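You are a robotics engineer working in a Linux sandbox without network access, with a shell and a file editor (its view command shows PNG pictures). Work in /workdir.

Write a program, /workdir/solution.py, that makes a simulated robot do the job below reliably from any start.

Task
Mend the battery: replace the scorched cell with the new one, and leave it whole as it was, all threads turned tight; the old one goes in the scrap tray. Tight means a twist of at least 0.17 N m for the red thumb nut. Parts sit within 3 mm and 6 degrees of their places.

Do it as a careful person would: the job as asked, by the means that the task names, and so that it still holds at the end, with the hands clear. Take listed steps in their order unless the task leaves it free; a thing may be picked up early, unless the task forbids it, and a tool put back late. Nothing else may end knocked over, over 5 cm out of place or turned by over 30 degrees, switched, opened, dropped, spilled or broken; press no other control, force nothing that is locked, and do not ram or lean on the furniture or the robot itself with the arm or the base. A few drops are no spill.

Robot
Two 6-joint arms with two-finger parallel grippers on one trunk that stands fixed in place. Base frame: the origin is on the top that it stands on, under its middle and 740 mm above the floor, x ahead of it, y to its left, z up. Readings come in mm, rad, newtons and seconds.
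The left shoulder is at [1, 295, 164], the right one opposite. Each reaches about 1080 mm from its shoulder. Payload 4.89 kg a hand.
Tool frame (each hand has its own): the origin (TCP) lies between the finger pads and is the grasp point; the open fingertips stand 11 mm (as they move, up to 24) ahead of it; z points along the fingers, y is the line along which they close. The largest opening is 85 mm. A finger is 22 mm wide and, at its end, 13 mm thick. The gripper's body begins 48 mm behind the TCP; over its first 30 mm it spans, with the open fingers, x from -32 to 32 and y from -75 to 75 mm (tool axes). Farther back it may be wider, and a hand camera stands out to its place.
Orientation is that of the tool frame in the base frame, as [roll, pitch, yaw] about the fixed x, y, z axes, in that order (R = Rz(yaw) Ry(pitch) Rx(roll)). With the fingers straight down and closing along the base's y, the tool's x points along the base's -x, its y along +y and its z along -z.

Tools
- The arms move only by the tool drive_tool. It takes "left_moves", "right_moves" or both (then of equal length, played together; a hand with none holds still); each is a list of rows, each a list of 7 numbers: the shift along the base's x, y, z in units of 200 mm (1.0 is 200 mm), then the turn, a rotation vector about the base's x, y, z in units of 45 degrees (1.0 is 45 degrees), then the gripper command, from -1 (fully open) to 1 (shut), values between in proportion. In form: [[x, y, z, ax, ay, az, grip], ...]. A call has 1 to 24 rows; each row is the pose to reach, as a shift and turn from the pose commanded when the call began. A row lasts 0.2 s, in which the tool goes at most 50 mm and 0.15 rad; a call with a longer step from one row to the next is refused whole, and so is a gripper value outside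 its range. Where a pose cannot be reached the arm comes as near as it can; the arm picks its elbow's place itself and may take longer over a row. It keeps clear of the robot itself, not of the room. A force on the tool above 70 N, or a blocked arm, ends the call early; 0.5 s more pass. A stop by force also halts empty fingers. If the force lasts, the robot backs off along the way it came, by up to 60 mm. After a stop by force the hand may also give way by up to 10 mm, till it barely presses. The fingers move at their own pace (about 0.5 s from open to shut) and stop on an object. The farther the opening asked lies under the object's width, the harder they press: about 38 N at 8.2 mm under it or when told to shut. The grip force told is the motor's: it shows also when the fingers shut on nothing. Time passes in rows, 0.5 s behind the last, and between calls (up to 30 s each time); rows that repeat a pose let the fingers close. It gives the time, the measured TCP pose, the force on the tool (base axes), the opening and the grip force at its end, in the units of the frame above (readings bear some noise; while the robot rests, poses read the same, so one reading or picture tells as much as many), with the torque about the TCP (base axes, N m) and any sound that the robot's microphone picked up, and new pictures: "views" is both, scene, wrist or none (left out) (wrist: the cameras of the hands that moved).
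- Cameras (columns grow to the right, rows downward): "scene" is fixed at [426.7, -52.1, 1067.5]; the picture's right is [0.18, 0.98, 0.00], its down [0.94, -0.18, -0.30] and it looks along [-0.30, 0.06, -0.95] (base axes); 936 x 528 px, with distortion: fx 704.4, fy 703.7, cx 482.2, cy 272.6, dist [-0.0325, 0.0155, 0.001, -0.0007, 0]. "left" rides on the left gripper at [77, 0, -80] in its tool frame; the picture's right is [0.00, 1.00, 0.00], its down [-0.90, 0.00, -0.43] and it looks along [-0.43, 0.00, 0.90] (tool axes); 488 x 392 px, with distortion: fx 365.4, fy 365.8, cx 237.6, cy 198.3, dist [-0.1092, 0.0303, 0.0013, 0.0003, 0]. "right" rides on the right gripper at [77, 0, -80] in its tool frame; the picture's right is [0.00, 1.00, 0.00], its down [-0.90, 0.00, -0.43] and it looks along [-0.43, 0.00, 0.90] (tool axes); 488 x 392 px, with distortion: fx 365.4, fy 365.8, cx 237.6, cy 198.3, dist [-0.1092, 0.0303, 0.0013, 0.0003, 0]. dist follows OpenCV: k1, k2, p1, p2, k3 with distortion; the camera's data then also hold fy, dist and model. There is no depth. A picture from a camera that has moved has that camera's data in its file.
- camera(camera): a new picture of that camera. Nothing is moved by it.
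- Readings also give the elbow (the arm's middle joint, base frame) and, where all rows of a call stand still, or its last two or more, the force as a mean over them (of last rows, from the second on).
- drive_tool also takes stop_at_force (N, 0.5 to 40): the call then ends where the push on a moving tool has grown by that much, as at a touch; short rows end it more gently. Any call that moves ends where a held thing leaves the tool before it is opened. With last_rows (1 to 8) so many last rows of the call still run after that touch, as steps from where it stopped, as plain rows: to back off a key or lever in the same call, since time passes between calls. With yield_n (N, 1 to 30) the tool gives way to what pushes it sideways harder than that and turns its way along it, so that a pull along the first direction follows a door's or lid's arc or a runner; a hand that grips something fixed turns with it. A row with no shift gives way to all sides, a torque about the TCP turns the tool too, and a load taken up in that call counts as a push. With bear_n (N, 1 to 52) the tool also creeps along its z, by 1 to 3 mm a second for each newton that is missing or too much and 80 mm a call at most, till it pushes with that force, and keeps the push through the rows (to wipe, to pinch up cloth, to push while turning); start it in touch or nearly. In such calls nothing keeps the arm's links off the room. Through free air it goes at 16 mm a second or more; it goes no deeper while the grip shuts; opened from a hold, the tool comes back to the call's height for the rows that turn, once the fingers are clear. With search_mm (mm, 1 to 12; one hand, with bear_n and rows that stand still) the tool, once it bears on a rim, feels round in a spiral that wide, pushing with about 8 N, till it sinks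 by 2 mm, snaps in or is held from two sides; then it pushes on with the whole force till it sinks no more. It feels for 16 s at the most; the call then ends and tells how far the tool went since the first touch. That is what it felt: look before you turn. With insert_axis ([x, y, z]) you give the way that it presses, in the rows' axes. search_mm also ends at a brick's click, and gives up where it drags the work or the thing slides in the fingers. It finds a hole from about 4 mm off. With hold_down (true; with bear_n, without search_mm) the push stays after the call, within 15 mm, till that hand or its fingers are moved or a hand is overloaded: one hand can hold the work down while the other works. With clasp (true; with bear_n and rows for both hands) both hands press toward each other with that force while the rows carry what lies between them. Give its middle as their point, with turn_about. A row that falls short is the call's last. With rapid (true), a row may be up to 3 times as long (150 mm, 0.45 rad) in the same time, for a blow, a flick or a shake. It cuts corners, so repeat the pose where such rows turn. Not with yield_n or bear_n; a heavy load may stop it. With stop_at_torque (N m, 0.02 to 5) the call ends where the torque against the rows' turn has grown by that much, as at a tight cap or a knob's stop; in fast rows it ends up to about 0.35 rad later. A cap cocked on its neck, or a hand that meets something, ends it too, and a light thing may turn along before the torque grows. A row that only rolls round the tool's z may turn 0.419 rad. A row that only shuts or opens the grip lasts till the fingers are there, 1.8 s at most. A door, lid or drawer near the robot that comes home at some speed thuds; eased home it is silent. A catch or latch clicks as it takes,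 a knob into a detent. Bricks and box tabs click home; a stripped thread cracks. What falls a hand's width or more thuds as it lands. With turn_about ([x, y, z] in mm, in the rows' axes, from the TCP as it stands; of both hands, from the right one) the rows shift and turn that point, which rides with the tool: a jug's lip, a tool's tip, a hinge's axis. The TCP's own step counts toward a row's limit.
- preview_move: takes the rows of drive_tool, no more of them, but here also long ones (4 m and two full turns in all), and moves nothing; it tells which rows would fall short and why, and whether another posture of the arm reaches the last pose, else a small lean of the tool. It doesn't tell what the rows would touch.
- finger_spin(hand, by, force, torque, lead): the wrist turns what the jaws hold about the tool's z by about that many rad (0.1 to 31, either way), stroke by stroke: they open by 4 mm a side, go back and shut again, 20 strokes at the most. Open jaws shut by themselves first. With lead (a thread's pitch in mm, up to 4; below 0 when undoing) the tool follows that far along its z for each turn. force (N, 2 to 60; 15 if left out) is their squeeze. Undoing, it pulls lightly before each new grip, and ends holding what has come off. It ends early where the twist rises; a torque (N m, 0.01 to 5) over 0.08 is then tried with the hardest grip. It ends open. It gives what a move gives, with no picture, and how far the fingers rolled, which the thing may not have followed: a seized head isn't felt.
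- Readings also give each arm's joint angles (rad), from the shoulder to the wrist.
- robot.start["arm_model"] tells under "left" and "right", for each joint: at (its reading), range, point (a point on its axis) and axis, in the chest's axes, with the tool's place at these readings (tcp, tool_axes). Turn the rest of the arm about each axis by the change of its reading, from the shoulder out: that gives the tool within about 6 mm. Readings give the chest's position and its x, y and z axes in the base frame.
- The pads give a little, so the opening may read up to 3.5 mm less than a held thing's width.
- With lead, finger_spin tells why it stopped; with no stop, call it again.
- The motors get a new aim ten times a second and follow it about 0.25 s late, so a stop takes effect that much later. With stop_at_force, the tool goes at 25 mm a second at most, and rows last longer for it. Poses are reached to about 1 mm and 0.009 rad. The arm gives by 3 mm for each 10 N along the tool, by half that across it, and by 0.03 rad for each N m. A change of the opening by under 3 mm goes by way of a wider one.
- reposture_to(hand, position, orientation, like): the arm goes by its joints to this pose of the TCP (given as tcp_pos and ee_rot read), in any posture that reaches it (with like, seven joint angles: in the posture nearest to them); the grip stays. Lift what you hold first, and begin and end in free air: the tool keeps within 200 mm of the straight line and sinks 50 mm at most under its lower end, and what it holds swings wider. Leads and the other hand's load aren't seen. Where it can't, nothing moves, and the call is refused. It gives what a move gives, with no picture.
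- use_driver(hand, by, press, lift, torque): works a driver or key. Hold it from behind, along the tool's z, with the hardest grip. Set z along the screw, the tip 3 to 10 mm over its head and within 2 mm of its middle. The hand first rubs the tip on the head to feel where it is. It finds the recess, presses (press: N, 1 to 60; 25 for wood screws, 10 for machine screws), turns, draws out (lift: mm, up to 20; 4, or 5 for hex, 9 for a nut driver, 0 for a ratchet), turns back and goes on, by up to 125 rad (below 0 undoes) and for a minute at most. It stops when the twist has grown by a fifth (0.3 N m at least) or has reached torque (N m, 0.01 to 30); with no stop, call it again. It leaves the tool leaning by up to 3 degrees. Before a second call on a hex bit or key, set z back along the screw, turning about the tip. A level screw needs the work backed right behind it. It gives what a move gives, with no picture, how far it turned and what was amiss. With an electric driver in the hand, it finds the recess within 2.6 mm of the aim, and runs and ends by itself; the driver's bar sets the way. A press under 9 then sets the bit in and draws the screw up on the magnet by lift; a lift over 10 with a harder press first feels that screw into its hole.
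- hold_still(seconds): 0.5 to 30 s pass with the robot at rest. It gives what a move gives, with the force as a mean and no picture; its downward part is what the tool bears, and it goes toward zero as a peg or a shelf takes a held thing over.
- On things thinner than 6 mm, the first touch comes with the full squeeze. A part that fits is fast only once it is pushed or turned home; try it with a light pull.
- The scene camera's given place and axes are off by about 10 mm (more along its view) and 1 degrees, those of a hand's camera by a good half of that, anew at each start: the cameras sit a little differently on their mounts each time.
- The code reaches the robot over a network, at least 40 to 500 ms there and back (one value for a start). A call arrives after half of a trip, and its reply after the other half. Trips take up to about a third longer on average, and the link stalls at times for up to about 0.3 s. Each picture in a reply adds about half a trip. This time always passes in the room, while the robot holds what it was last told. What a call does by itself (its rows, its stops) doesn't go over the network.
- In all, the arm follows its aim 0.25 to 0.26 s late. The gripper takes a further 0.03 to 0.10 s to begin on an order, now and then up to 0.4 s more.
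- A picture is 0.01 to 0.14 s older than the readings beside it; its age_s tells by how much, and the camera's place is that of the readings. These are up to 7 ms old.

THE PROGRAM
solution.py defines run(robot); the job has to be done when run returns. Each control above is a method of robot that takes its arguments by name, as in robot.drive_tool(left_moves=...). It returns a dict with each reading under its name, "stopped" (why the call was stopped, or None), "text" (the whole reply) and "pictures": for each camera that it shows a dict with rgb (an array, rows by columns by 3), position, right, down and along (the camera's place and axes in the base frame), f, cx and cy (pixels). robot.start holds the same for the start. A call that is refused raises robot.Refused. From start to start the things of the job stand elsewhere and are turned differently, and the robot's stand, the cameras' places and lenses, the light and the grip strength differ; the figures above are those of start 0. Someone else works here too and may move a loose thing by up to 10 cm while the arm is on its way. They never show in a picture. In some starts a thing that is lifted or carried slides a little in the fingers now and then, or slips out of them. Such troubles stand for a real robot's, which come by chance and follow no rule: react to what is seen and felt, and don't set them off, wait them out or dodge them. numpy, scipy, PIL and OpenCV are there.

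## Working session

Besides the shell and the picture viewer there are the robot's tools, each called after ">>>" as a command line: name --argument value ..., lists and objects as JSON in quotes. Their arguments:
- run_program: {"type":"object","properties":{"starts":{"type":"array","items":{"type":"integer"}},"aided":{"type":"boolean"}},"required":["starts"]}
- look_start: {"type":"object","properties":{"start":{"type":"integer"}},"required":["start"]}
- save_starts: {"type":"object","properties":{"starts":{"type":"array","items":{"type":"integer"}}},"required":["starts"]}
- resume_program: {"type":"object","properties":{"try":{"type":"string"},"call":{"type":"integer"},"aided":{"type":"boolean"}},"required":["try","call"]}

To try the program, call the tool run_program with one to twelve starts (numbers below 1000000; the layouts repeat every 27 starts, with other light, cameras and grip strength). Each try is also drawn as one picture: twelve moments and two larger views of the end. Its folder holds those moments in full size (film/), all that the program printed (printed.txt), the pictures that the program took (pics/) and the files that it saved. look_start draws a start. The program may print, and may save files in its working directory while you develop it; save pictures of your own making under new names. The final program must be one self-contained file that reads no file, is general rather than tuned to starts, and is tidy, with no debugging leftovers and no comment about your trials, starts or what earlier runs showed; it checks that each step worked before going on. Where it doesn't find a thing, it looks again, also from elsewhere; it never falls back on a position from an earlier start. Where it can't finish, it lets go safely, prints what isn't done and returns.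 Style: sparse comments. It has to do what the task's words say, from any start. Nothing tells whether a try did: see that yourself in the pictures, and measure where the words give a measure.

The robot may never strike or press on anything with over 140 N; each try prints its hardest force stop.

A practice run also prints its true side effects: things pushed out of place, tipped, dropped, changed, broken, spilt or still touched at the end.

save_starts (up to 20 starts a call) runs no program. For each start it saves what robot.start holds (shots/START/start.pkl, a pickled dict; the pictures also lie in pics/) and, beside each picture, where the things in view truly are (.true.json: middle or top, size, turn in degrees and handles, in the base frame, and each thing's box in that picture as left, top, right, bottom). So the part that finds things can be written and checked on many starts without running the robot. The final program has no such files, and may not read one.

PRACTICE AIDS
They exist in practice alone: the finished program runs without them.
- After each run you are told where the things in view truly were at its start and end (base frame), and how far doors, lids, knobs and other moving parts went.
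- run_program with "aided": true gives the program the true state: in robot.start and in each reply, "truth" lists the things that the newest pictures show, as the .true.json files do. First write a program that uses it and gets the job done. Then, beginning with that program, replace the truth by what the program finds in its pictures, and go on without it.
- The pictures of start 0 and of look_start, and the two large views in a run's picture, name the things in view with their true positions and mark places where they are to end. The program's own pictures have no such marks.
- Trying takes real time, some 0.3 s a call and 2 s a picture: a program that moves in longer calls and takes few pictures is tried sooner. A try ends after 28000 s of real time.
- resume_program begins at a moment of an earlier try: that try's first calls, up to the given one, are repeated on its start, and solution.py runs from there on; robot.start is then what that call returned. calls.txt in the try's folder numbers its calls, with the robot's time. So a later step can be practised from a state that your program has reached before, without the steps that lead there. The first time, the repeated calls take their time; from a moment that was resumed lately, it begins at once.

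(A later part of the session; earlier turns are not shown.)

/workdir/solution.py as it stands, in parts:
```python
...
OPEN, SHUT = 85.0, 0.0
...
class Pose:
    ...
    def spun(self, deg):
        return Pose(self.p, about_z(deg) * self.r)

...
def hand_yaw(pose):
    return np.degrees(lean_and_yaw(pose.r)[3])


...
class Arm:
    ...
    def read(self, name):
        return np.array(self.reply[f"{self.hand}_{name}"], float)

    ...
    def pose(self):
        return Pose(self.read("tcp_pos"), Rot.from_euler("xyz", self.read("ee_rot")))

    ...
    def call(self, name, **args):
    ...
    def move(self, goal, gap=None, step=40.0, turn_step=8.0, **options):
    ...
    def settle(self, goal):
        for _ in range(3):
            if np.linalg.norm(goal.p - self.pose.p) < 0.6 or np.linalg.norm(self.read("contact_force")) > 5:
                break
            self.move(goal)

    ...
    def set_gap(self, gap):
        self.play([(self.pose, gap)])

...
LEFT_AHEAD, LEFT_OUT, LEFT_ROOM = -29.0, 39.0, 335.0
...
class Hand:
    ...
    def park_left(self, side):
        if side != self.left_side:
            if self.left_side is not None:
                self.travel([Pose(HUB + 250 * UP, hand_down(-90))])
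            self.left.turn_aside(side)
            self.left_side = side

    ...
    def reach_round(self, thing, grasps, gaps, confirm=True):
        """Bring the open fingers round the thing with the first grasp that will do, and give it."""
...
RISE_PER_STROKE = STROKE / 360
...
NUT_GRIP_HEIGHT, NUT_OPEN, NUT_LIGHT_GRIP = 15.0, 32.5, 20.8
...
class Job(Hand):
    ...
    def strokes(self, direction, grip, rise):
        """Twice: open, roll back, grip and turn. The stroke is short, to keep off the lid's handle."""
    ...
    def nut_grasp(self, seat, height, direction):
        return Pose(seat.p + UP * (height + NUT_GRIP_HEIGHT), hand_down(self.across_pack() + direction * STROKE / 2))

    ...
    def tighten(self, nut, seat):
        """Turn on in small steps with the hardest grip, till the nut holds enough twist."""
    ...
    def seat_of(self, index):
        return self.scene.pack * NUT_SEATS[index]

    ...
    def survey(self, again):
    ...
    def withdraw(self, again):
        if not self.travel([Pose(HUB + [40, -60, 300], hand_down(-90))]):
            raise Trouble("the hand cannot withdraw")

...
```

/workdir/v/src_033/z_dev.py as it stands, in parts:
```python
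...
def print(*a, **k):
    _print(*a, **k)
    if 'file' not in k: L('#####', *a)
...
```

>>> run_program --starts '[5411,5413,5409,5417]' --aided true

```text
start 5411: the program ran to its end; ended at 1129 s after 636 calls; force stops 0; side effects: none; picture: runs/035_start5411/film.png
truly, at the start (base frame, mm): green cell middle [154.0, -28.0, 45.0], turned 90.0 degrees; green cell middle [154.0, -4.0, 45.0], turned 90.0 degrees; green cell middle [154.0, 20.0, 45.0], turned 90.0 degrees; green cell middle [154.0, 44.0, 45.0], turned 90.0 degrees; new cell middle [276.0, 199.0, 33.0], turned 13.0 degrees; green cell middle [106.0, -28.0, 45.0], turned 90.0 degrees; orange pack lid middle [130.0, 20.0, 91.0], turned 90.0 degrees; red thumb nut middle [130.0, -20.0, 92.0], turned 90.0 degrees; red thumb nut middle [130.0, 60.0, 92.0], turned 90.0 degrees; scorched cell middle [154.0, 68.0, 45.0], turned 90.0 degrees; scrap tray top [26.0, 235.0, 4.0], turned 89.0 degrees; green sample tube middle [245.0, 563.0, 42.0], turned 90.0 degrees; purple sample tube middle [245.0, 619.0, 42.0], turned 90.0 degrees; red sample tube middle [245.0, 675.0, 42.0], turned 90.0 degrees; blue sample tube middle [245.0, 731.0, 42.0], turned 90.0 degrees
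truly, at the end (base frame, mm): green cell middle [153.0, -29.0, 45.0], turned 90.0 degrees; green cell middle [154.0, -5.0, 45.0], turned 89.0 degrees; green cell middle [154.0, 19.0, 45.0], turned 88.0 degrees; green cell middle [155.0, 44.0, 45.0], turned 88.0 degrees; new cell middle [155.0, 68.0, 45.0], turned -29.0 degrees; green cell middle [105.0, -28.0, 45.0], turned 89.0 degrees; orange pack lid middle [130.0, 20.0, 91.0], turned 89.0 degrees; red thumb nut middle [129.0, -20.0, 92.0], turned -18.0 degrees; red thumb nut middle [131.0, 60.0, 92.0], turned 102.0 degrees; scorched cell middle [27.0, 234.0, 37.0], turned 130.0 degrees; cell holder middle [130.0, 20.0, 54.0], turned 89.0 degrees
Done: find the pack.
Done: get the new cell ready.
Done: take the first nut off.
Done: take the second nut off.
Done: take the lid off.
Done: find the scorched cell.
Done: put the scorched cell in the scrap tray.
Done: put the new cell in.
Done: put the lid on.
The nut holds 0.23 N m.
Done: screw the first nut tight.
The nut holds 0.23 N m.
Done: screw the second nut tight.
The nut holds 0.28 N m.
Done: check the first nut again.
Done: withdraw the hand.

start 5413: the program ran to its end; ended at 1167 s after 664 calls; force stops 0; side effects: none; picture: runs/035_start5413/film.png
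truly, at the start (base frame, mm): green cell middle [154.0, -28.0, 45.0], turned 90.0 degrees; green cell middle [154.0, -4.0, 45.0], turned 90.0 degrees; green cell middle [154.0, 20.0, 45.0], turned 90.0 degrees; green cell middle [154.0, 44.0, 45.0], turned 90.0 degrees; new cell middle [206.0, 261.0, 33.0], turned 40.0 degrees; green cell middle [106.0, -28.0, 45.0], turned 90.0 degrees; green cell middle [106.0, -4.0, 45.0], turned 90.0 degrees; orange pack lid middle [130.0, 20.0, 91.0], turned 90.0 degrees; red thumb nut middle [130.0, -20.0, 92.0], turned 90.0 degrees; red thumb nut middle [130.0, 60.0, 92.0], turned 90.0 degrees; scorched cell middle [154.0, 68.0, 45.0], turned 90.0 degrees; scrap tray top [71.0, 223.0, 4.0], turned 75.0 degrees; green sample tube middle [245.0, 563.0, 42.0], turned 90.0 degrees; purple sample tube middle [245.0, 619.0, 42.0], turned 90.0 degrees; red sample tube middle [245.0, 675.0, 42.0], turned 90.0 degrees; blue sample tube middle [245.0, 731.0, 42.0], turned 90.0 degrees
truly, at the end (base frame, mm): green cell middle [153.0, -29.0, 45.0], turned 90.0 degrees; green cell middle [153.0, -5.0, 45.0], turned 90.0 degrees; green cell middle [154.0, 19.0, 45.0], turned 90.0 degrees; green cell middle [154.0, 44.0, 45.0], turned 89.0 degrees; new cell middle [154.0, 67.0, 45.0], turned -2.0 degrees; green cell middle [105.0, -28.0, 45.0], turned 89.0 degrees; green cell middle [105.0, -4.0, 45.0], turned 91.0 degrees; orange pack lid middle [130.0, 21.0, 91.0], turned 89.0 degrees; red thumb nut middle [129.0, -20.0, 92.0], turned 1.0 degrees; red thumb nut middle [130.0, 60.0, 92.0], turned 66.0 degrees; scorched cell middle [72.0, 222.0, 37.0], turned 129.0 degrees; scrap tray top [71.0, 223.0, 4.0], turned 75.0 degrees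; cell holder middle [130.0, 20.0, 54.0], turned 89.0 degrees
Done: find the pack.
Done: get the new cell ready.
Done: take the first nut off.
Done: take the second nut off.
Done: take the lid off.
Done: find the scorched cell.
Done: put the scorched cell in the scrap tray.
Done: put the new cell in.
Done: put the lid on.
The nut holds 0.26 N m.
Done: screw the first nut tight.
Trouble: the nut is not where it was.
The nut holds 0.24 N m.
Done: screw the second nut tight.
The nut holds 0.24 N m.
Done: check the first nut again.
Done: withdraw the hand.

start 5409: the program ran to its end; ended at 1179 s after 599 calls; force stops 0; side effects: none; picture: runs/035_start5409/film.png
truly, at the start (base frame, mm): green cell middle [154.0, -128.0, 45.0], turned 90.0 degrees; green cell middle [154.0, -104.0, 45.0], turned 90.0 degrees; green cell middle [154.0, -80.0, 45.0], turned 90.0 degrees; green cell middle [154.0, -56.0, 45.0], turned 90.0 degrees; new cell middle [263.0, 26.0, 33.0], turned -75.0 degrees; green cell middle [106.0, -56.0, 45.0], turned 90.0 degrees; green cell middle [106.0, -32.0, 45.0], turned 90.0 degrees; orange pack lid middle [130.0, -80.0, 91.0], turned 90.0 degrees; red thumb nut middle [130.0, -120.0, 92.0], turned 90.0 degrees; red thumb nut middle [130.0, -40.0, 92.0], turned 90.0 degrees; scorched cell middle [154.0, -32.0, 45.0], turned 90.0 degrees; scrap tray top [34.0, 132.0, 4.0], turned 85.0 degrees; cell holder middle [130.0, -80.0, 54.0], turned 90.0 degrees
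truly, at the end (base frame, mm): green cell middle [153.0, -129.0, 45.0], turned 90.0 degrees; green cell middle [153.0, -105.0, 45.0], turned 90.0 degrees; green cell middle [154.0, -81.0, 45.0], turned 91.0 degrees; green cell middle [154.0, -57.0, 45.0], turned 90.0 degrees; new cell middle [154.0, -33.0, 45.0], turned -115.0 degrees; green cell middle [106.0, -56.0, 45.0], turned 89.0 degrees; green cell middle [106.0, -32.0, 45.0], turned 88.0 degrees; orange pack lid middle [129.0, -80.0, 91.0], turned 89.0 degrees; red thumb nut middle [129.0, -121.0, 92.0], turned 77.0 degrees; red thumb nut middle [130.0, -41.0, 92.0], turned 98.0 degrees; scorched cell middle [38.0, 151.0, 37.0], turned 130.0 degrees; scrap tray top [34.0, 132.0, 4.0], turned 85.0 degrees; cell holder middle [130.0, -81.0, 54.0], turned 89.0 degrees; scrap tray middle [34.0, 132.0, 15.0], turned 85.0 degrees
Done: find the pack.
Done: get the new cell ready.
Done: take the first nut off.
Done: take the second nut off.
Done: take the lid off.
Done: find the scorched cell.
Done: put the scorched cell in the scrap tray.
Done: put the new cell in.
Done: put the lid on.
The nut holds 0.24 N m.
Done: screw the first nut tight.
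The nut holds 0.28 N m.
Done: screw the second nut tight.
The nut holds 0.24 N m.
Done: check the first nut again.
Done: withdraw the hand.

start 5417: the program ran to its end; ended at 1108 s after 624 calls; force stops 0; side effects: none; picture: runs/035_start5417/film.png
truly, at the start (base frame, mm): green cell middle [154.0, -128.0, 45.0], turned 90.0 degrees; green cell middle [154.0, -104.0, 45.0], turned 90.0 degrees; green cell middle [154.0, -80.0, 45.0], turned 90.0 degrees; green cell middle [154.0, -56.0, 45.0], turned 90.0 degrees; new cell middle [225.0, 165.0, 33.0], turned -100.0 degrees; green cell middle [106.0, -56.0, 45.0], turned 90.0 degrees; green cell middle [106.0, -32.0, 45.0], turned 90.0 degrees; orange pack lid middle [130.0, -80.0, 91.0], turned 90.0 degrees; red thumb nut middle [130.0, -120.0, 92.0], turned 90.0 degrees; red thumb nut middle [130.0, -40.0, 92.0], turned 90.0 degrees; scorched cell middle [154.0, -32.0, 45.0], turned 90.0 degrees; scrap tray top [108.0, 145.0, 4.0], turned 69.0 degrees
truly, at the end (base frame, mm): green cell middle [153.0, -129.0, 45.0], turned 90.0 degrees; green cell middle [153.0, -105.0, 45.0], turned 90.0 degrees; green cell middle [154.0, -80.0, 45.0], turned 89.0 degrees; green cell middle [154.0, -56.0, 45.0], turned 90.0 degrees; new cell middle [155.0, -32.0, 45.0], turned -140.0 degrees; green cell middle [106.0, -55.0, 45.0], turned 89.0 degrees; green cell middle [106.0, -31.0, 45.0], turned 89.0 degrees; orange pack lid middle [129.0, -80.0, 91.0], turned 89.0 degrees; red thumb nut middle [129.0, -120.0, 92.0], turned -46.0 degrees; red thumb nut middle [131.0, -40.0, 92.0], turned 114.0 degrees; scorched cell middle [108.0, 143.0, 37.0], turned 130.0 degrees; scrap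 tray top [108.0, 145.0, 4.0], turned 69.0 degrees; cell holder middle [130.0, -80.0, 54.0], turned 89.0 degrees; scrap tray middle [108.0, 145.0, 15.0], turned 69.0 degrees
Done: find the pack.
Done: get the new cell ready.
Done: take the first nut off.
Done: take the second nut off.
Done: take the lid off.
Done: find the scorched cell.
Done: put the scorched cell in the scrap tray.
Done: put the new cell in.
Done: put the lid on.
The nut holds 0.24 N m.
Done: screw the first nut tight.
The nut holds 0.22 N m.
Done: screw the second nut tight.
The nut holds 0.27 N m.
Done: check the first nut again.
Done: withdraw the hand.
```

```bash
cd /workdir && cp v/solution_033.py solution.py && for s in 5411 5413 5409 5417; do echo == $s; awk '/^nut/{printf "\n%s free %s %s: ",$2,$4,$5; next}{printf "%s/%s%s ",$3,$5,$7}' runs/035_start$s/probe.txt; echo; done
```

```text
== 5411

0 free 0.002 [-8.0]: -52.1/0.022[-8.0] -53.1/0.146[-9.0] -54.6/0.148[-9.0] -55.8/0.148[-10.0] -57.1/0.164[-11.0] -59.0/0.188[-11.0] -60.5/0.16[-12.0] -61.5/0.224[-14.0] -63.0/0.196[-15.0] -64.8/0.18[-16.0] -66.3/0.192[-17.0] -67.6/0.226[-18.0] 
1 free -0.001 [117.0]: -52.0/0.008[117.0] -52.8/0.152[116.0] -54.2/0.15[114.0] -56.0/0.146[113.0] -57.4/0.152[111.0] -58.6/0.172[110.0] -60.0/0.168[108.0] -61.5/0.202[107.0] -63.0/0.186[106.0] -64.8/0.206[104.0] -66.1/0.2[103.0] -68.0/0.194[103.0] 
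== 5413

0 free -0.002 [5.0]: -52.0/-0.004[5.0] -52.9/0.14[4.0] -54.2/0.124[4.0] -55.9/0.134[3.0] -57.3/0.14[3.0] -58.7/0.138[3.0] -60.3/0.14[2.0] -62.0/0.134[2.0] -63.4/0.118[2.0] -64.9/0.11[1.0] -66.6/0.122[1.0] -68.0/0.112[1.0] 
1 free 0.008 [69.0]: -51.9/0.022[70.0] -52.9/0.132[69.0] -54.4/0.118[69.0] -56.1/0.134[68.0] -57.5/0.126[68.0] -58.9/0.122[67.0] -60.5/0.106[67.0] -62.0/0.098[67.0] -63.6/0.018[67.0] -65.0/0.058[67.0] -66.7/0.086[67.0] -68.0/0.118[66.0] 
== 5409

0 free -0.004 [87.0]: -52.2/0.016[88.0] -52.9/0.156[86.0] -54.2/0.186[85.0] -55.6/0.196[84.0] -57.5/0.16[82.0] -58.8/0.188[81.0] -60.3/0.198[80.0] -61.9/0.188[79.0] -63.2/0.158[78.0] -64.7/0.162[78.0] -66.3/0.19[77.0] -68.1/0.166[76.0] 
1 free 0.004 [101.0]: -52.2/-0.016[101.0] -52.8/0.122[101.0] -54.4/0.154[100.0] -56.0/0.118[100.0] -57.4/0.108[100.0] -59.1/0.104[100.0] -60.5/0.1[100.0] -62.1/0.076[100.0] -63.5/0.118[99.0] -65.0/0.134[99.0] -66.2/0.166[99.0] -67.9/0.17[98.0] 
== 5417

0 free -0.004 [-35.0]: -51.8/0.0[-35.0] -52.6/0.154[-36.0] -54.0/0.198[-37.0] -55.9/0.124[-38.0] -57.2/0.144[-40.0] -58.5/0.172[-41.0] -60.2/0.15[-42.0] -61.6/0.154[-43.0] -63.1/0.178[-44.0] -64.6/0.162[-45.0] -66.3/0.172[-45.0] -67.7/0.148[-46.0] 
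1 free 0.005 [124.0]: -51.9/0.016[124.0] -52.8/0.096[122.0] -54.3/0.116[121.0] -55.7/0.138[120.0] -57.1/0.138[118.0] -58.6/0.122[118.0] -60.5/0.13[117.0] -61.8/0.14[116.0] -63.3/0.138[116.0] -64.7/0.122[115.0] -66.2/0.126[115.0] -67.7/0.094[114.0] 
```

```bash
cd /workdir && cat > v/curve.py <<'E'


def run(robot):
    job = Job(robot); arm = job.arm
    out = open("probe.txt", "w")
    def P(*a): print(*a, file=out, flush=True)
    job.survey(False); job.park_left(LEFT_OUT)

    def twist(n):
        v = []
        for _ in range(n):
            arm.call("hold_still", seconds=0.5)
            v.append(float(arm.read("wrist_torque")[2]))
        return v

    def nut_yaw(y):
        truth = arm.call("camera", camera="right").get("truth") or []
        return [t["yaw"] for t in truth if "nut" in t["name"] and abs(t["centre"][1] - y) < 10]

    def ramp(y, step, n, rest):
        for k in range(n):
            arm.move(arm.pose.spun(step), turn_step=8.5)
            now = float(arm.read("wrist_torque")[2])
            P(k, "hand", round(hand_yaw(arm.pose), 1), "now", now, "later", twist(rest), "nut", nut_yaw(y))

    nut, seat = job.scene.nuts[0], job.seat_of(0); y = seat.p[1]
    job.reach_round(nut, [job.nut_grasp(seat, 0, -1)], [NUT_OPEN], confirm=False)
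    P("nut 0 original", nut_yaw(y), "loosening ramp")
    arm.set_gap(SHUT); ramp(y, 4.0, 19, 1)
    P("tightening ramp")
    ramp(y, -4.0, 19, 3)
    arm.set_gap(NUT_OPEN); arm.move(job.nut_grasp(seat, 0, 1)); arm.settle(job.nut_grasp(seat, 0, 1)); arm.set_gap(SHUT)
    ramp(y, -4.0, 19, 3)
    arm.set_gap(NUT_OPEN); P("released", nut_yaw(y))

    nut, seat = job.scene.nuts[1], job.seat_of(1); y = seat.p[1]
    job.reach_round(nut, [job.nut_grasp(seat, 0, 1)], [NUT_OPEN], confirm=False)
    P("nut 1 original", nut_yaw(y))
    for _ in range(2):
        arm.move(job.nut_grasp(seat, 0, 1)); job.strokes(1, SHUT, RISE_PER_STROKE); P("loosened", nut_yaw(y))
        arm.set_gap(NUT_OPEN); arm.move(job.nut_grasp(seat, 0.4, -1))
        for _ in range(2):
            job.strokes(-1, NUT_LIGHT_GRIP, -0.1); P("run down", nut_yaw(y))
        arm.set_gap(NUT_OPEN)
        job.tighten(nut, seat); P("tightened", nut_yaw(y))
    job.withdraw(False)
E
cat v/solution_033.py v/curve.py > solution.py; python3 -m py_compile solution.py
```

```text
(no output)
```

>>> run_program --starts '[5411,5417]' --aided true

```text
start 5411: the program ran to its end; ended at 348 s after 336 calls; force stops 0; side effects: none; picture: runs/036_start5411/film.png
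truly, at the start (base frame, mm): green cell middle [154.0, -28.0, 45.0], turned 90.0 degrees; green cell middle [154.0, -4.0, 45.0], turned 90.0 degrees; green cell middle [154.0, 20.0, 45.0], turned 90.0 degrees; green cell middle [154.0, 44.0, 45.0], turned 90.0 degrees; new cell middle [276.0, 199.0, 33.0], turned 13.0 degrees; green cell middle [106.0, -28.0, 45.0], turned 90.0 degrees; orange pack lid middle [130.0, 20.0, 91.0], turned 90.0 degrees; red thumb nut middle [130.0, -20.0, 92.0], turned 90.0 degrees; red thumb nut middle [130.0, 60.0, 92.0], turned 90.0 degrees; scorched cell middle [154.0, 68.0, 45.0], turned 90.0 degrees; scrap tray top [26.0, 235.0, 4.0], turned 89.0 degrees; green sample tube middle [245.0, 563.0, 42.0], turned 90.0 degrees; purple sample tube middle [245.0, 619.0, 42.0], turned 90.0 degrees; red sample tube middle [245.0, 675.0, 42.0], turned 90.0 degrees; blue sample tube middle [245.0, 731.0, 42.0], turned 90.0 degrees
truly, at the end (base frame, mm): green cell middle [153.0, -28.0, 45.0], turned 89.0 degrees; green cell middle [154.0, -4.0, 45.0], turned 89.0 degrees; green cell middle [154.0, 20.0, 45.0], turned 89.0 degrees; green cell middle [155.0, 44.0, 45.0], turned 89.0 degrees; new cell middle [276.0, 199.0, 33.0], turned 13.0 degrees; green cell middle [105.0, -28.0, 45.0], turned 89.0 degrees; orange pack lid middle [130.0, 20.0, 91.0], turned 89.0 degrees; red thumb nut middle [129.0, -20.0, 92.0], turned 42.0 degrees; red thumb nut middle [131.0, 60.0, 92.0], turned 56.0 degrees; scorched cell middle [155.0, 68.0, 45.0], turned 89.0 degrees; cell holder middle [130.0, 20.0, 54.0], turned 89.0 degrees
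The nut holds 0.24 N m.
The nut holds 0.22 N m.

start 5417: the program ran to its end; ended at 351 s after 335 calls; force stops 0; side effects: none; picture: runs/036_start5417/film.png
truly, at the start (base frame, mm): green cell middle [154.0, -128.0, 45.0], turned 90.0 degrees; green cell middle [154.0, -104.0, 45.0], turned 90.0 degrees; green cell middle [154.0, -80.0, 45.0], turned 90.0 degrees; green cell middle [154.0, -56.0, 45.0], turned 90.0 degrees; new cell middle [225.0, 165.0, 33.0], turned -100.0 degrees; green cell middle [106.0, -56.0, 45.0], turned 90.0 degrees; green cell middle [106.0, -32.0, 45.0], turned 90.0 degrees; orange pack lid middle [130.0, -80.0, 91.0], turned 90.0 degrees; red thumb nut middle [130.0, -120.0, 92.0], turned 90.0 degrees; red thumb nut middle [130.0, -40.0, 92.0], turned 90.0 degrees; scorched cell middle [154.0, -32.0, 45.0], turned 90.0 degrees; scrap tray top [108.0, 145.0, 4.0], turned 69.0 degrees
truly, at the end (base frame, mm): green cell middle [153.0, -129.0, 45.0], turned 90.0 degrees; green cell middle [154.0, -105.0, 45.0], turned 89.0 degrees; green cell middle [154.0, -81.0, 45.0], turned 89.0 degrees; green cell middle [155.0, -56.0, 45.0], turned 89.0 degrees; new cell middle [225.0, 165.0, 33.0], turned -100.0 degrees; green cell middle [106.0, -56.0, 45.0], turned 90.0 degrees; green cell middle [106.0, -32.0, 45.0], turned 89.0 degrees; orange pack lid middle [130.0, -80.0, 91.0], turned 89.0 degrees; red thumb nut middle [129.0, -120.0, 92.0], turned 42.0 degrees; red thumb nut middle [130.0, -40.0, 92.0], turned 48.0 degrees; scorched cell middle [155.0, -32.0, 45.0], turned 89.0 degrees; scrap tray top [108.0, 145.0, 4.0], turned 69.0 degrees; cell holder middle [130.0, -80.0, 54.0], turned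 89.0 degrees; scrap tray middle [108.0, 145.0, 15.0], turned 69.0 degrees
The nut holds 0.29 N m.
The nut holds 0.29 N m.
```

```bash
cd /workdir && cp v/solution_033.py solution.py; for s in 5411 5417; do echo == $s; sed -e 's/hand //; s/now //; s/later //; s/nut \[/[/; s/, /,/g' runs/036_start$s/probe.txt; done
```

```text
== 5411
nut 0 original [90.0] loosening ramp
0 -124.0 -0.04 [0.04] [94.0]
1 -120.2 -0.02 [-0.02] [98.0]
2 -116.2 -0.03 [-0.02] [102.0]
3 -112.1 0.0 [0.01] [106.0]
4 -107.9 -0.02 [-0.03] [110.0]
5 -104.1 -0.02 [0.03] [114.0]
6 -99.8 -0.03 [-0.02] [119.0]
7 -95.8 -0.01 [0.01] [122.0]
8 -92.0 0.03 [0.01] [126.0]
9 -87.9 -0.01 [0.0] [130.0]
10 -84.0 0.0 [-0.02] [134.0]
11 -79.9 -0.01 [-0.01] [138.0]
12 -75.8 -0.04 [0.02] [143.0]
13 -71.9 -0.01 [0.03] [146.0]
14 -68.1 -0.02 [-0.01] [150.0]
15 -63.9 -0.05 [0.0] [154.0]
16 -59.9 -0.02 [0.0] [159.0]
17 -55.8 -0.03 [0.02] [163.0]
18 -52.0 -0.02 [0.02] [166.0]
tightening ramp
0 -55.7 0.02 [-0.01,0.0,-0.06] [163.0]
1 -59.8 0.07 [-0.02,-0.01,-0.03] [159.0]
2 -63.8 0.04 [-0.06,-0.03,-0.03] [155.0]
3 -67.8 0.0 [-0.02,-0.02,-0.02] [151.0]
4 -71.8 0.01 [0.0,0.03,-0.02] [147.0]
5 -75.9 -0.01 [-0.03,-0.01,-0.01] [143.0]
6 -80.0 0.0 [-0.04,-0.02,-0.05] [139.0]
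7 -83.7 0.01 [-0.03,-0.01,0.0] [135.0]
8 -87.7 0.06 [0.01,0.01,-0.01] [131.0]
9 -92.1 0.04 [-0.01,-0.01,-0.03] [127.0]
10 -95.7 0.0 [-0.03,-0.01,-0.01] [123.0]
11 -99.8 0.01 [0.0,-0.04,-0.02] [119.0]
12 -103.8 -0.01 [0.01,0.01,0.0] [115.0]
13 -107.8 -0.01 [0.06,0.02,-0.02] [111.0]
14 -111.8 0.02 [0.0,-0.02,0.0] [107.0]
15 -115.7 0.02 [0.04,0.0,-0.02] [103.0]
16 -120.0 0.05 [0.06,0.01,0.0] [99.0]
17 -123.8 0.06 [0.02,0.05,0.01] [95.0]
18 -127.9 0.05 [0.04,0.07,-0.02] [91.0]
0 -55.7 0.06 [0.04,0.06,0.06] [87.0]
1 -59.9 0.08 [0.04,0.04,0.02] [83.0]
2 -63.9 0.11 [0.01,0.07,0.03] [79.0]
3 -67.7 0.21 [0.09,0.09,0.05] [75.0]
4 -71.8 0.19 [0.07,0.1,0.08] [71.0]
5 -75.6 0.22 [0.07,0.08,0.09] [67.0]
6 -79.5 0.26 [0.11,0.08,0.06] [63.0]
7 -83.2 0.32 [0.15,0.15,0.09] [59.0]
8 -87.3 0.26 [0.17,0.13,0.11] [55.0]
9 -91.3 0.45 [0.21,0.09,0.14] [51.0]
10 -95.1 0.44 [0.2,0.19,0.15] [48.0]
11 -99.2 0.33 [0.19,0.17,0.12] [47.0]
12 -103.6 0.18 [0.12,0.14,0.12] [47.0]
13 -107.6 0.24 [0.15,0.15,0.11] [47.0]
14 -111.7 0.15 [0.1,0.13,0.12] [47.0]
15 -115.7 0.16 [0.13,0.08,0.14] [46.0]
16 -119.3 0.34 [0.2,0.14,0.17] [46.0]
17 -123.2 0.41 [0.22,0.19,0.12] [45.0]
18 -127.0 0.49 [0.28,0.19,0.17] [42.0]
released [42.0]
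nut 1 original [89.0]
loosened [-118.0]
run down [92.0]
run down [70.0]
tightened [56.0]
loosened [-151.0]
run down [70.0]
run down [69.0]
tightened [56.0]
== 5417
nut 0 original [90.0] loosening ramp
0 -123.9 -0.04 [-0.01] [94.0]
1 -120.2 -0.05 [-0.02] [98.0]
2 -116.0 0.04 [0.03] [102.0]
3 -111.7 -0.03 [-0.03] [106.0]
4 -107.9 0.02 [0.03] [110.0]
5 -104.1 -0.01 [0.02] [114.0]
6 -100.1 -0.05 [-0.03] [118.0]
7 -96.1 0.0 [-0.01] [122.0]
8 -92.0 -0.02 [0.0] [126.0]
9 -88.0 0.01 [0.01] [130.0]
10 -84.0 -0.02 [-0.01] [134.0]
11 -80.0 -0.04 [0.03] [138.0]
12 -76.0 0.0 [-0.04] [142.0]
13 -72.1 -0.04 [0.01] [146.0]
14 -67.8 0.03 [0.0] [150.0]
15 -63.7 0.05 [0.02] [154.0]
16 -59.7 -0.07 [-0.01] [158.0]
17 -55.9 0.0 [-0.03] [162.0]
18 -51.9 0.0 [-0.03] [166.0]
tightening ramp
0 -55.8 0.02 [0.01,-0.03,0.0] [162.0]
1 -59.6 0.03 [-0.01,0.01,0.01] [159.0]
2 -63.8 -0.03 [0.02,-0.02,-0.01] [154.0]
3 -67.8 0.02 [0.01,0.02,0.0] [150.0]
4 -71.8 0.02 [0.02,-0.02,-0.02] [147.0]
5 -75.9 0.06 [0.02,0.01,0.02] [142.0]
6 -79.8 0.03 [0.02,-0.05,-0.01] [139.0]
7 -83.8 -0.03 [-0.01,0.0,-0.01] [135.0]
8 -87.7 0.0 [0.02,0.02,0.01] [131.0]
9 -91.8 0.03 [0.04,-0.02,0.01] [127.0]
10 -95.8 0.02 [-0.02,0.0,0.03] [123.0]
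11 -99.6 0.02 [0.0,0.03,-0.04] [119.0]
12 -104.1 0.0 [0.0,-0.01,-0.01] [114.0]
13 -107.7 0.0 [-0.02,0.03,-0.02] [111.0]
14 -111.7 0.05 [-0.01,0.04,0.0] [107.0]
15 -115.7 0.02 [-0.03,-0.01,0.0] [103.0]
16 -119.7 0.04 [0.02,0.0,0.01] [99.0]
17 -124.0 -0.06 [-0.03,-0.03,-0.01] [95.0]
18 -127.7 0.08 [0.03,-0.02,-0.02] [91.0]
0 -55.9 0.04 [0.06,0.03,0.05] [87.0]
1 -59.7 0.07 [0.01,0.04,0.02] [83.0]
2 -63.7 0.08 [0.08,0.07,0.08] [79.0]
3 -67.9 0.1 [0.1,0.06,0.06] [75.0]
4 -71.7 0.17 [0.1,0.09,0.1] [71.0]
5 -75.8 0.16 [0.12,0.08,0.08] [67.0]
6 -79.8 0.27 [0.13,0.09,0.1] [63.0]
7 -83.4 0.27 [0.17,0.13,0.09] [59.0]
8 -87.3 0.29 [0.17,0.22,0.1] [56.0]
9 -91.3 0.35 [0.19,0.1,0.1] [52.0]
10 -95.5 0.33 [0.16,0.22,0.15] [51.0]
11 -99.9 0.2 [0.13,0.2,0.15] [51.0]
12 -103.4 0.26 [0.22,0.16,0.14] [50.0]
13 -107.6 0.19 [0.12,0.11,0.11] [50.0]
14 -111.5 0.27 [0.15,0.12,0.14] [50.0]
15 -115.5 0.27 [0.2,0.15,0.12] [49.0]
16 -119.2 0.37 [0.16,0.17,0.14] [48.0]
17 -123.1 0.43 [0.22,0.19,0.16] [45.0]
18 -127.4 0.44 [0.28,0.19,0.16] [42.0]
released [42.0]
nut 1 original [89.0]
loosened [-118.0]
run down [90.0]
run down [60.0]
tightened [48.0]
loosened [-171.0]
run down [64.0]
run down [60.0]
tightened [48.0]
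```

```bash
cd /workdir && cat > v/curve2.py <<'E'


def run(robot):
    job = Job(robot); arm = job.arm
    out = open("probe.txt", "w")
    def P(*a): print(*a, file=out, flush=True)
    job.survey(False); job.park_left(LEFT_OUT)
    x = job.scene.new.pose.p[0]
    mode = "A" if x > 255 else "B" if job.scene.pack.p[1] < -40 else "C"
    tz = lambda: float(arm.read("wrist_torque")[2])
    def heard():
        return re.findall(r"heard.*", arm.reply["text"]) or ""
    def rest(s):
        arm.call("hold_still", seconds=s); return tz()
    def nut_yaw(y):
        truth = arm.call("camera", camera="right").get("truth") or []
        return [t["yaw"] for t in truth if "nut" in t["name"] and abs(t["centre"][1] - y) < 10]
    def regrip(seat, d=1):
        arm.set_gap(NUT_OPEN); arm.move(job.nut_grasp(seat, 0, d)); arm.settle(job.nut_grasp(seat, 0, d)); arm.set_gap(SHUT)
    def go(i):
        nut, seat = job.scene.nuts[i], job.seat_of(i)
        job.reach_round(nut, [job.nut_grasp(seat, 0, 1)], [NUT_OPEN], confirm=False)
        return nut, seat, seat.p[1]
    def series(times):
        P("  ", [(round(arm.reply["time_s"], 1), tz(), round(hand_yaw(arm.pose), 2))] + [(rest(s), round(hand_yaw(arm.pose), 2)) for s in times])
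    def onward(seat, y, strokes):
        for _ in range(strokes):
            regrip(seat); line = []
            for k in range(24):
                arm.move(arm.pose.spun(-3.0)); now = tz(); h = heard()
                line.append("%.2f/%.2f%s" % (now, rest(1.5), h))
                if k % 6 == 5: line.append(str(nut_yaw(y)))
            P(" ".join(line), "grip", arm.read("grip_force"))

    if mode == "A":
        nut, seat, y = go(0); arm.set_gap(SHUT)
        for k in range(9): arm.move(arm.pose.spun(-4.0))
        P("long rest"); series([0.5] * 6 + [2] * 4 + [5] * 6); P(nut_yaw(y))
        P(arm.call("hold_still", seconds=3)["text"][:900])
        P("loosen")
        for k in range(6):
            arm.move(arm.pose.spun(4.0)); series([0.5, 1, 2]); P(nut_yaw(y))
        arm.set_gap(NUT_OPEN)
        nut, seat, y = go(1); onward(seat, y, 3)
    elif mode == "B":
        nut, seat, y = go(0)
        for torque in (0.17, 0.25, 0.35):
            regrip(seat)
            r = arm.call("finger_spin", hand="right", by=1.1, torque=torque, lead=1.0, force=30)
            P("finger_spin", torque, [l for l in r["text"].split("\n") if not l.startswith(("left", "right", "chest"))], round(hand_yaw(arm.pose)), nut_yaw(y))
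        arm.set_gap(NUT_OPEN)
        nut, seat, y = go(1); arm.set_gap(SHUT)
        line = []
        for k in range(60):
            arm.move(arm.pose.spun(-1.0)); line.append("%.2f" % tz())
            if k % 10 == 9: line.append(str(nut_yaw(y)))
        P("1 deg steps", " ".join(line))
    else:
        nut, seat, y = go(1); onward(seat, y, 4)
    arm.set_gap(NUT_OPEN)
    job.withdraw(False)
E
cat v/solution_033.py v/curve2.py > solution.py; python3 -m py_compile solution.py
```

```text
(no output)
```

>>> run_program --starts '[5411,5417,5413]' --aided true

```text
start 5411: the program crashed; ended at 37 s after 22 calls; force stops 0; side effects: none; picture: runs/037_start5411/film.png
truly, at the start (base frame, mm): green cell middle [154.0, -28.0, 45.0], turned 90.0 degrees; green cell middle [154.0, -4.0, 45.0], turned 90.0 degrees; green cell middle [154.0, 20.0, 45.0], turned 90.0 degrees; green cell middle [154.0, 44.0, 45.0], turned 90.0 degrees; new cell middle [276.0, 199.0, 33.0], turned 13.0 degrees; green cell middle [106.0, -28.0, 45.0], turned 90.0 degrees; orange pack lid middle [130.0, 20.0, 91.0], turned 90.0 degrees; red thumb nut middle [130.0, -20.0, 92.0], turned 90.0 degrees; red thumb nut middle [130.0, 60.0, 92.0], turned 90.0 degrees; scorched cell middle [154.0, 68.0, 45.0], turned 90.0 degrees; scrap tray top [26.0, 235.0, 4.0], turned 89.0 degrees; green sample tube middle [245.0, 563.0, 42.0], turned 90.0 degrees; purple sample tube middle [245.0, 619.0, 42.0], turned 90.0 degrees; red sample tube middle [245.0, 675.0, 42.0], turned 90.0 degrees; blue sample tube middle [245.0, 731.0, 42.0], turned 90.0 degrees
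truly, at the end (base frame, mm): green cell middle [154.0, -28.0, 45.0], turned 90.0 degrees; green cell middle [154.0, -4.0, 45.0], turned 90.0 degrees; green cell middle [154.0, 20.0, 45.0], turned 90.0 degrees; green cell middle [154.0, 44.0, 45.0], turned 90.0 degrees; new cell middle [276.0, 199.0, 33.0], turned 13.0 degrees; green cell middle [106.0, -28.0, 45.0], turned 90.0 degrees; orange pack lid middle [130.0, 20.0, 91.0], turned 90.0 degrees; red thumb nut middle [130.0, -20.0, 92.0], turned 90.0 degrees; red thumb nut middle [130.0, 60.0, 92.0], turned 90.0 degrees; scorched cell middle [154.0, 68.0, 45.0], turned 90.0 degrees; scrap tray top [26.0, 235.0, 4.0], turned 89.0 degrees; cell holder middle [130.0, 20.0, 54.0], turned 90.0 degrees; scrap tray middle [26.0, 235.0, 15.0], turned 89.0 degrees; battery pack leaflet middle [-165.0, 88.0, 133.0], turned 89.0 degrees
Traceback (most recent call last):
  File "solution.py", line 1577, in run
    x = job.scene.new.pose.p[0]
        ^^^^^^^^^^^^^^^^^^^^
AttributeError: 'NoneType' object has no attribute 'p'

start 5417: the program crashed; ended at 37 s after 22 calls; force stops 0; side effects: none; picture: runs/037_start5417/film.png
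truly, at the start (base frame, mm): green cell middle [154.0, -128.0, 45.0], turned 90.0 degrees; green cell middle [154.0, -104.0, 45.0], turned 90.0 degrees; green cell middle [154.0, -80.0, 45.0], turned 90.0 degrees; green cell middle [154.0, -56.0, 45.0], turned 90.0 degrees; new cell middle [225.0, 165.0, 33.0], turned -100.0 degrees; green cell middle [106.0, -56.0, 45.0], turned 90.0 degrees; green cell middle [106.0, -32.0, 45.0], turned 90.0 degrees; orange pack lid middle [130.0, -80.0, 91.0], turned 90.0 degrees; red thumb nut middle [130.0, -120.0, 92.0], turned 90.0 degrees; red thumb nut middle [130.0, -40.0, 92.0], turned 90.0 degrees; scorched cell middle [154.0, -32.0, 45.0], turned 90.0 degrees; scrap tray top [108.0, 145.0, 4.0], turned 69.0 degrees
truly, at the end (base frame, mm): green cell middle [154.0, -128.0, 45.0], turned 90.0 degrees; green cell middle [154.0, -104.0, 45.0], turned 90.0 degrees; green cell middle [154.0, -80.0, 45.0], turned 90.0 degrees; green cell middle [154.0, -56.0, 45.0], turned 90.0 degrees; new cell middle [225.0, 165.0, 33.0], turned -100.0 degrees; green cell middle [106.0, -56.0, 45.0], turned 90.0 degrees; green cell middle [106.0, -32.0, 45.0], turned 90.0 degrees; orange pack lid middle [130.0, -80.0, 91.0], turned 90.0 degrees; red thumb nut middle [130.0, -120.0, 92.0], turned 90.0 degrees; red thumb nut middle [130.0, -40.0, 92.0], turned 90.0 degrees; scorched cell middle [154.0, -32.0, 45.0], turned 90.0 degrees; scrap tray top [108.0, 145.0, 4.0], turned 69.0 degrees; cell holder middle [130.0, -80.0, 54.0], turned 90.0 degrees; scrap tray middle [108.0, 145.0, 15.0], turned 69.0 degrees
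Traceback (most recent call last):
  File "solution.py", line 1577, in run
    x = job.scene.new.pose.p[0]
        ^^^^^^^^^^^^^^^^^^^^
AttributeError: 'NoneType' object has no attribute 'p'

start 5413: the program ran to its end; ended at 370 s after 257 calls; force stops 0; side effects: none; picture: runs/037_start5413/film.png
truly, at the start (base frame, mm): green cell middle [154.0, -28.0, 45.0], turned 90.0 degrees; green cell middle [154.0, -4.0, 45.0], turned 90.0 degrees; green cell middle [154.0, 20.0, 45.0], turned 90.0 degrees; green cell middle [154.0, 44.0, 45.0], turned 90.0 degrees; new cell middle [206.0, 261.0, 33.0], turned 40.0 degrees; green cell middle [106.0, -28.0, 45.0], turned 90.0 degrees; green cell middle [106.0, -4.0, 45.0], turned 90.0 degrees; orange pack lid middle [130.0, 20.0, 91.0], turned 90.0 degrees; red thumb nut middle [130.0, -20.0, 92.0], turned 90.0 degrees; red thumb nut middle [130.0, 60.0, 92.0], turned 90.0 degrees; scorched cell middle [154.0, 68.0, 45.0], turned 90.0 degrees; scrap tray top [71.0, 223.0, 4.0], turned 75.0 degrees; green sample tube middle [245.0, 563.0, 42.0], turned 90.0 degrees; purple sample tube middle [245.0, 619.0, 42.0], turned 90.0 degrees; red sample tube middle [245.0, 675.0, 42.0], turned 90.0 degrees; blue sample tube middle [245.0, 731.0, 42.0], turned 90.0 degrees
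truly, at the end (base frame, mm): green cell middle [153.0, -29.0, 45.0], turned 89.0 degrees; green cell middle [154.0, -5.0, 45.0], turned 89.0 degrees; green cell middle [154.0, 19.0, 45.0], turned 89.0 degrees; green cell middle [154.0, 43.0, 45.0], turned 89.0 degrees; new cell middle [206.0, 261.0, 33.0], turned 40.0 degrees; green cell middle [105.0, -28.0, 45.0], turned 89.0 degrees; green cell middle [105.0, -4.0, 45.0], turned 89.0 degrees; orange pack lid middle [130.0, 20.0, 91.0], turned 89.0 degrees; red thumb nut middle [129.0, -20.0, 92.0], turned 89.0 degrees; red thumb nut middle [131.0, 60.0, 92.0], turned 19.0 degrees; scorched cell middle [155.0, 67.0, 45.0], turned 89.0 degrees; scrap tray top [71.0, 223.0, 4.0], turned 75.0 degrees; cell holder middle [130.0, 20.0, 54.0], turned 89.0 degrees
```

```bash
cd /workdir && cp v/solution_033.py solution.py; for s in 5411 5417 5413; do echo == $s; sed -e 's/np.float64//g; s/, /,/g; s/0\.\([0-9][0-9]\)/.\1/g' runs/037_start$s/probe.txt | grep -v "^left\|^chest"; done
```

```text
== 5411
== 5417
== 5413
.06/.05 .08/.03 .10/.06 .10/.06 .19/.07 .15/.06 [72.0] .19/.06 .20/.09 .26/.13 .25/.08 .33/.11 .27/.11 [55.0] .36/.16 .39/.16 .38/.15 .21/.15 .34/.12 .30/.16 [46.0] .25/.15 .22/.11 .16/.15 .21/.17 .30/.15 .37/.18 [44.0] grip 35.1
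.21/.13 .21/.18 .32/.15 .41/.19 .45/.20 .44/.18 [40.0] .41/.19 .29/.14 .38/.17 .39/.18 .29/.11 .27/.20 [36.0] .16/.13 .18/.12 .21/.08 .26/.15 .42/.24 .42/.22 [34.0] .47/.22 .40/.21 .34/.17 .31/.19 .29/.25 .24/.23 [32.0] grip 36.0
.35/.20 .33/.22 .36/.17 .24/.19 .21/.05 .19/.13 [31.0] .23/.14 .35/.20 .44/.24 .39/.27 .40/.24 .39/.21 [28.0] .34/.23 .26/.25 .26/.19 .20/.16 .14/.16 .21/.21 [28.0] .33/.16 .42/.25 .37/.21 .42/.25 .37/.20 .31/.19 [25.0] grip 35.9
.43/.25 .44/.21 .39/.21 .37/.20 .34/.22 .25/.20 [23.0] .20/.18 .13/.14 .18/.11 .26/.13 .38/.22 .43/.29 [22.0] .41/.24 .42/.27 .41/.25 .28/.25 .28/.20 .18/.20 [20.0] .19/.21 .19/.12 .29/.20 .36/.21 .44/.24 .42/.24 [19.0] grip 35.3
```

```bash
cd /workdir && python3 - <<'E'
s=open('v/curve2.py').read()
s=s.replace('    x = job.scene.new.pose.p[0]\n','    x = [t["centre"][0] for t in robot.start["truth"] if "new" in t["name"]][0]\n')
s=s.replace('onward(seat, y, 3)','onward(seat, y, 1)')
s=s.replace('''        nut, seat, y = go(1); onward(seat, y, 4)
''','''        nut, seat, y = go(1)
        for stroke in range(6):
            regrip(seat); peak = 0; sounds = []
            for k in range(50):
                arm.move(arm.pose.spun(-1.5)); peak = max(peak, tz()); sounds += heard()
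                if k > 35 and tz() > 0.36: break
            P("stroke", stroke, k, "peak", peak, sounds, nut_yaw(y)); series([1, 1, 1, 1, 2, 2, 2])
''')
open('v/curve2.py','w').write(s)
E
cat v/solution_033.py v/curve2.py > solution.py; python3 -m py_compile solution.py
```

```text
(no output)
```

>>> run_program --starts '[5411,5417,5413]' --aided true

```text
start 5411: the program ran to its end; ended at 232 s after 152 calls; force stops 0; side effects: none; picture: runs/038_start5411/film.png
truly, at the start (base frame, mm): green cell middle [154.0, -28.0, 45.0], turned 90.0 degrees; green cell middle [154.0, -4.0, 45.0], turned 90.0 degrees; green cell middle [154.0, 20.0, 45.0], turned 90.0 degrees; green cell middle [154.0, 44.0, 45.0], turned 90.0 degrees; new cell middle [276.0, 199.0, 33.0], turned 13.0 degrees; green cell middle [106.0, -28.0, 45.0], turned 90.0 degrees; orange pack lid middle [130.0, 20.0, 91.0], turned 90.0 degrees; red thumb nut middle [130.0, -20.0, 92.0], turned 90.0 degrees; red thumb nut middle [130.0, 60.0, 92.0], turned 90.0 degrees; scorched cell middle [154.0, 68.0, 45.0], turned 90.0 degrees; scrap tray top [26.0, 235.0, 4.0], turned 89.0 degrees; green sample tube middle [245.0, 563.0, 42.0], turned 90.0 degrees; purple sample tube middle [245.0, 619.0, 42.0], turned 90.0 degrees; red sample tube middle [245.0, 675.0, 42.0], turned 90.0 degrees; blue sample tube middle [245.0, 731.0, 42.0], turned 90.0 degrees
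truly, at the end (base frame, mm): green cell middle [153.0, -28.0, 45.0], turned 89.0 degrees; green cell middle [154.0, -4.0, 45.0], turned 89.0 degrees; green cell middle [154.0, 20.0, 45.0], turned 89.0 degrees; green cell middle [154.0, 44.0, 45.0], turned 89.0 degrees; new cell middle [276.0, 199.0, 33.0], turned 13.0 degrees; green cell middle [105.0, -27.0, 45.0], turned 89.0 degrees; orange pack lid middle [130.0, 20.0, 91.0], turned 89.0 degrees; red thumb nut middle [129.0, -20.0, 92.0], turned 69.0 degrees; red thumb nut middle [131.0, 60.0, 92.0], turned 43.0 degrees; scorched cell middle [154.0, 68.0, 45.0], turned 89.0 degrees; cell holder middle [130.0, 20.0, 54.0], turned 89.0 degrees

start 5417: the program ran to its end; ended at 159 s after 126 calls; force stops 0; side effects: none; picture: runs/038_start5417/film.png
truly, at the start (base frame, mm): green cell middle [154.0, -128.0, 45.0], turned 90.0 degrees; green cell middle [154.0, -104.0, 45.0], turned 90.0 degrees; green cell middle [154.0, -80.0, 45.0], turned 90.0 degrees; green cell middle [154.0, -56.0, 45.0], turned 90.0 degrees; new cell middle [225.0, 165.0, 33.0], turned -100.0 degrees; green cell middle [106.0, -56.0, 45.0], turned 90.0 degrees; green cell middle [106.0, -32.0, 45.0], turned 90.0 degrees; orange pack lid middle [130.0, -80.0, 91.0], turned 90.0 degrees; red thumb nut middle [130.0, -120.0, 92.0], turned 90.0 degrees; red thumb nut middle [130.0, -40.0, 92.0], turned 90.0 degrees; scorched cell middle [154.0, -32.0, 45.0], turned 90.0 degrees; scrap tray top [108.0, 145.0, 4.0], turned 69.0 degrees
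truly, at the end (base frame, mm): green cell middle [153.0, -129.0, 45.0], turned 89.0 degrees; green cell middle [153.0, -104.0, 45.0], turned 89.0 degrees; green cell middle [154.0, -80.0, 45.0], turned 89.0 degrees; green cell middle [154.0, -56.0, 45.0], turned 89.0 degrees; new cell middle [225.0, 165.0, 33.0], turned -100.0 degrees; green cell middle [106.0, -55.0, 45.0], turned 89.0 degrees; green cell middle [106.0, -31.0, 45.0], turned 89.0 degrees; orange pack lid middle [130.0, -80.0, 91.0], turned 89.0 degrees; red thumb nut middle [129.0, -120.0, 92.0], turned 56.0 degrees; red thumb nut middle [130.0, -40.0, 92.0], turned 46.0 degrees; scorched cell middle [154.0, -32.0, 45.0], turned 89.0 degrees; scrap tray top [108.0, 145.0, 4.0], turned 69.0 degrees; cell holder middle [130.0, -80.0, 54.0], turned 89.0 degrees; scrap tray middle [108.0, 145.0, 15.0], turned 69.0 degrees

start 5413: the program ran to its end; ended at 403 s after 360 calls; force stops 0; side effects: none; picture: runs/038_start5413/film.png
truly, at the start (base frame, mm): green cell middle [154.0, -28.0, 45.0], turned 90.0 degrees; green cell middle [154.0, -4.0, 45.0], turned 90.0 degrees; green cell middle [154.0, 20.0, 45.0], turned 90.0 degrees; green cell middle [154.0, 44.0, 45.0], turned 90.0 degrees; new cell middle [206.0, 261.0, 33.0], turned 40.0 degrees; green cell middle [106.0, -28.0, 45.0], turned 90.0 degrees; green cell middle [106.0, -4.0, 45.0], turned 90.0 degrees; orange pack lid middle [130.0, 20.0, 91.0], turned 90.0 degrees; red thumb nut middle [130.0, -20.0, 92.0], turned 90.0 degrees; red thumb nut middle [130.0, 60.0, 92.0], turned 90.0 degrees; scorched cell middle [154.0, 68.0, 45.0], turned 90.0 degrees; scrap tray top [71.0, 223.0, 4.0], turned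 75.0 degrees; green sample tube middle [245.0, 563.0, 42.0], turned 90.0 degrees; purple sample tube middle [245.0, 619.0, 42.0], turned 90.0 degrees; red sample tube middle [245.0, 675.0, 42.0], turned 90.0 degrees; blue sample tube middle [245.0, 731.0, 42.0], turned 90.0 degrees
truly, at the end (base frame, mm): green cell middle [153.0, -29.0, 45.0], turned 89.0 degrees; green cell middle [153.0, -5.0, 45.0], turned 89.0 degrees; green cell middle [154.0, 19.0, 45.0], turned 90.0 degrees; green cell middle [154.0, 43.0, 45.0], turned 89.0 degrees; new cell middle [206.0, 261.0, 33.0], turned 40.0 degrees; green cell middle [105.0, -28.0, 45.0], turned 90.0 degrees; green cell middle [105.0, -4.0, 45.0], turned 90.0 degrees; orange pack lid middle [130.0, 20.0, 91.0], turned 89.0 degrees; red thumb nut middle [129.0, -20.0, 92.0], turned 90.0 degrees; red thumb nut middle [130.0, 60.0, 92.0], turned 14.0 degrees; scorched cell middle [154.0, 68.0, 45.0], turned 90.0 degrees; scrap tray top [71.0, 223.0, 4.0], turned 75.0 degrees; cell holder middle [130.0, 20.0, 54.0], turned 90.0 degrees
```

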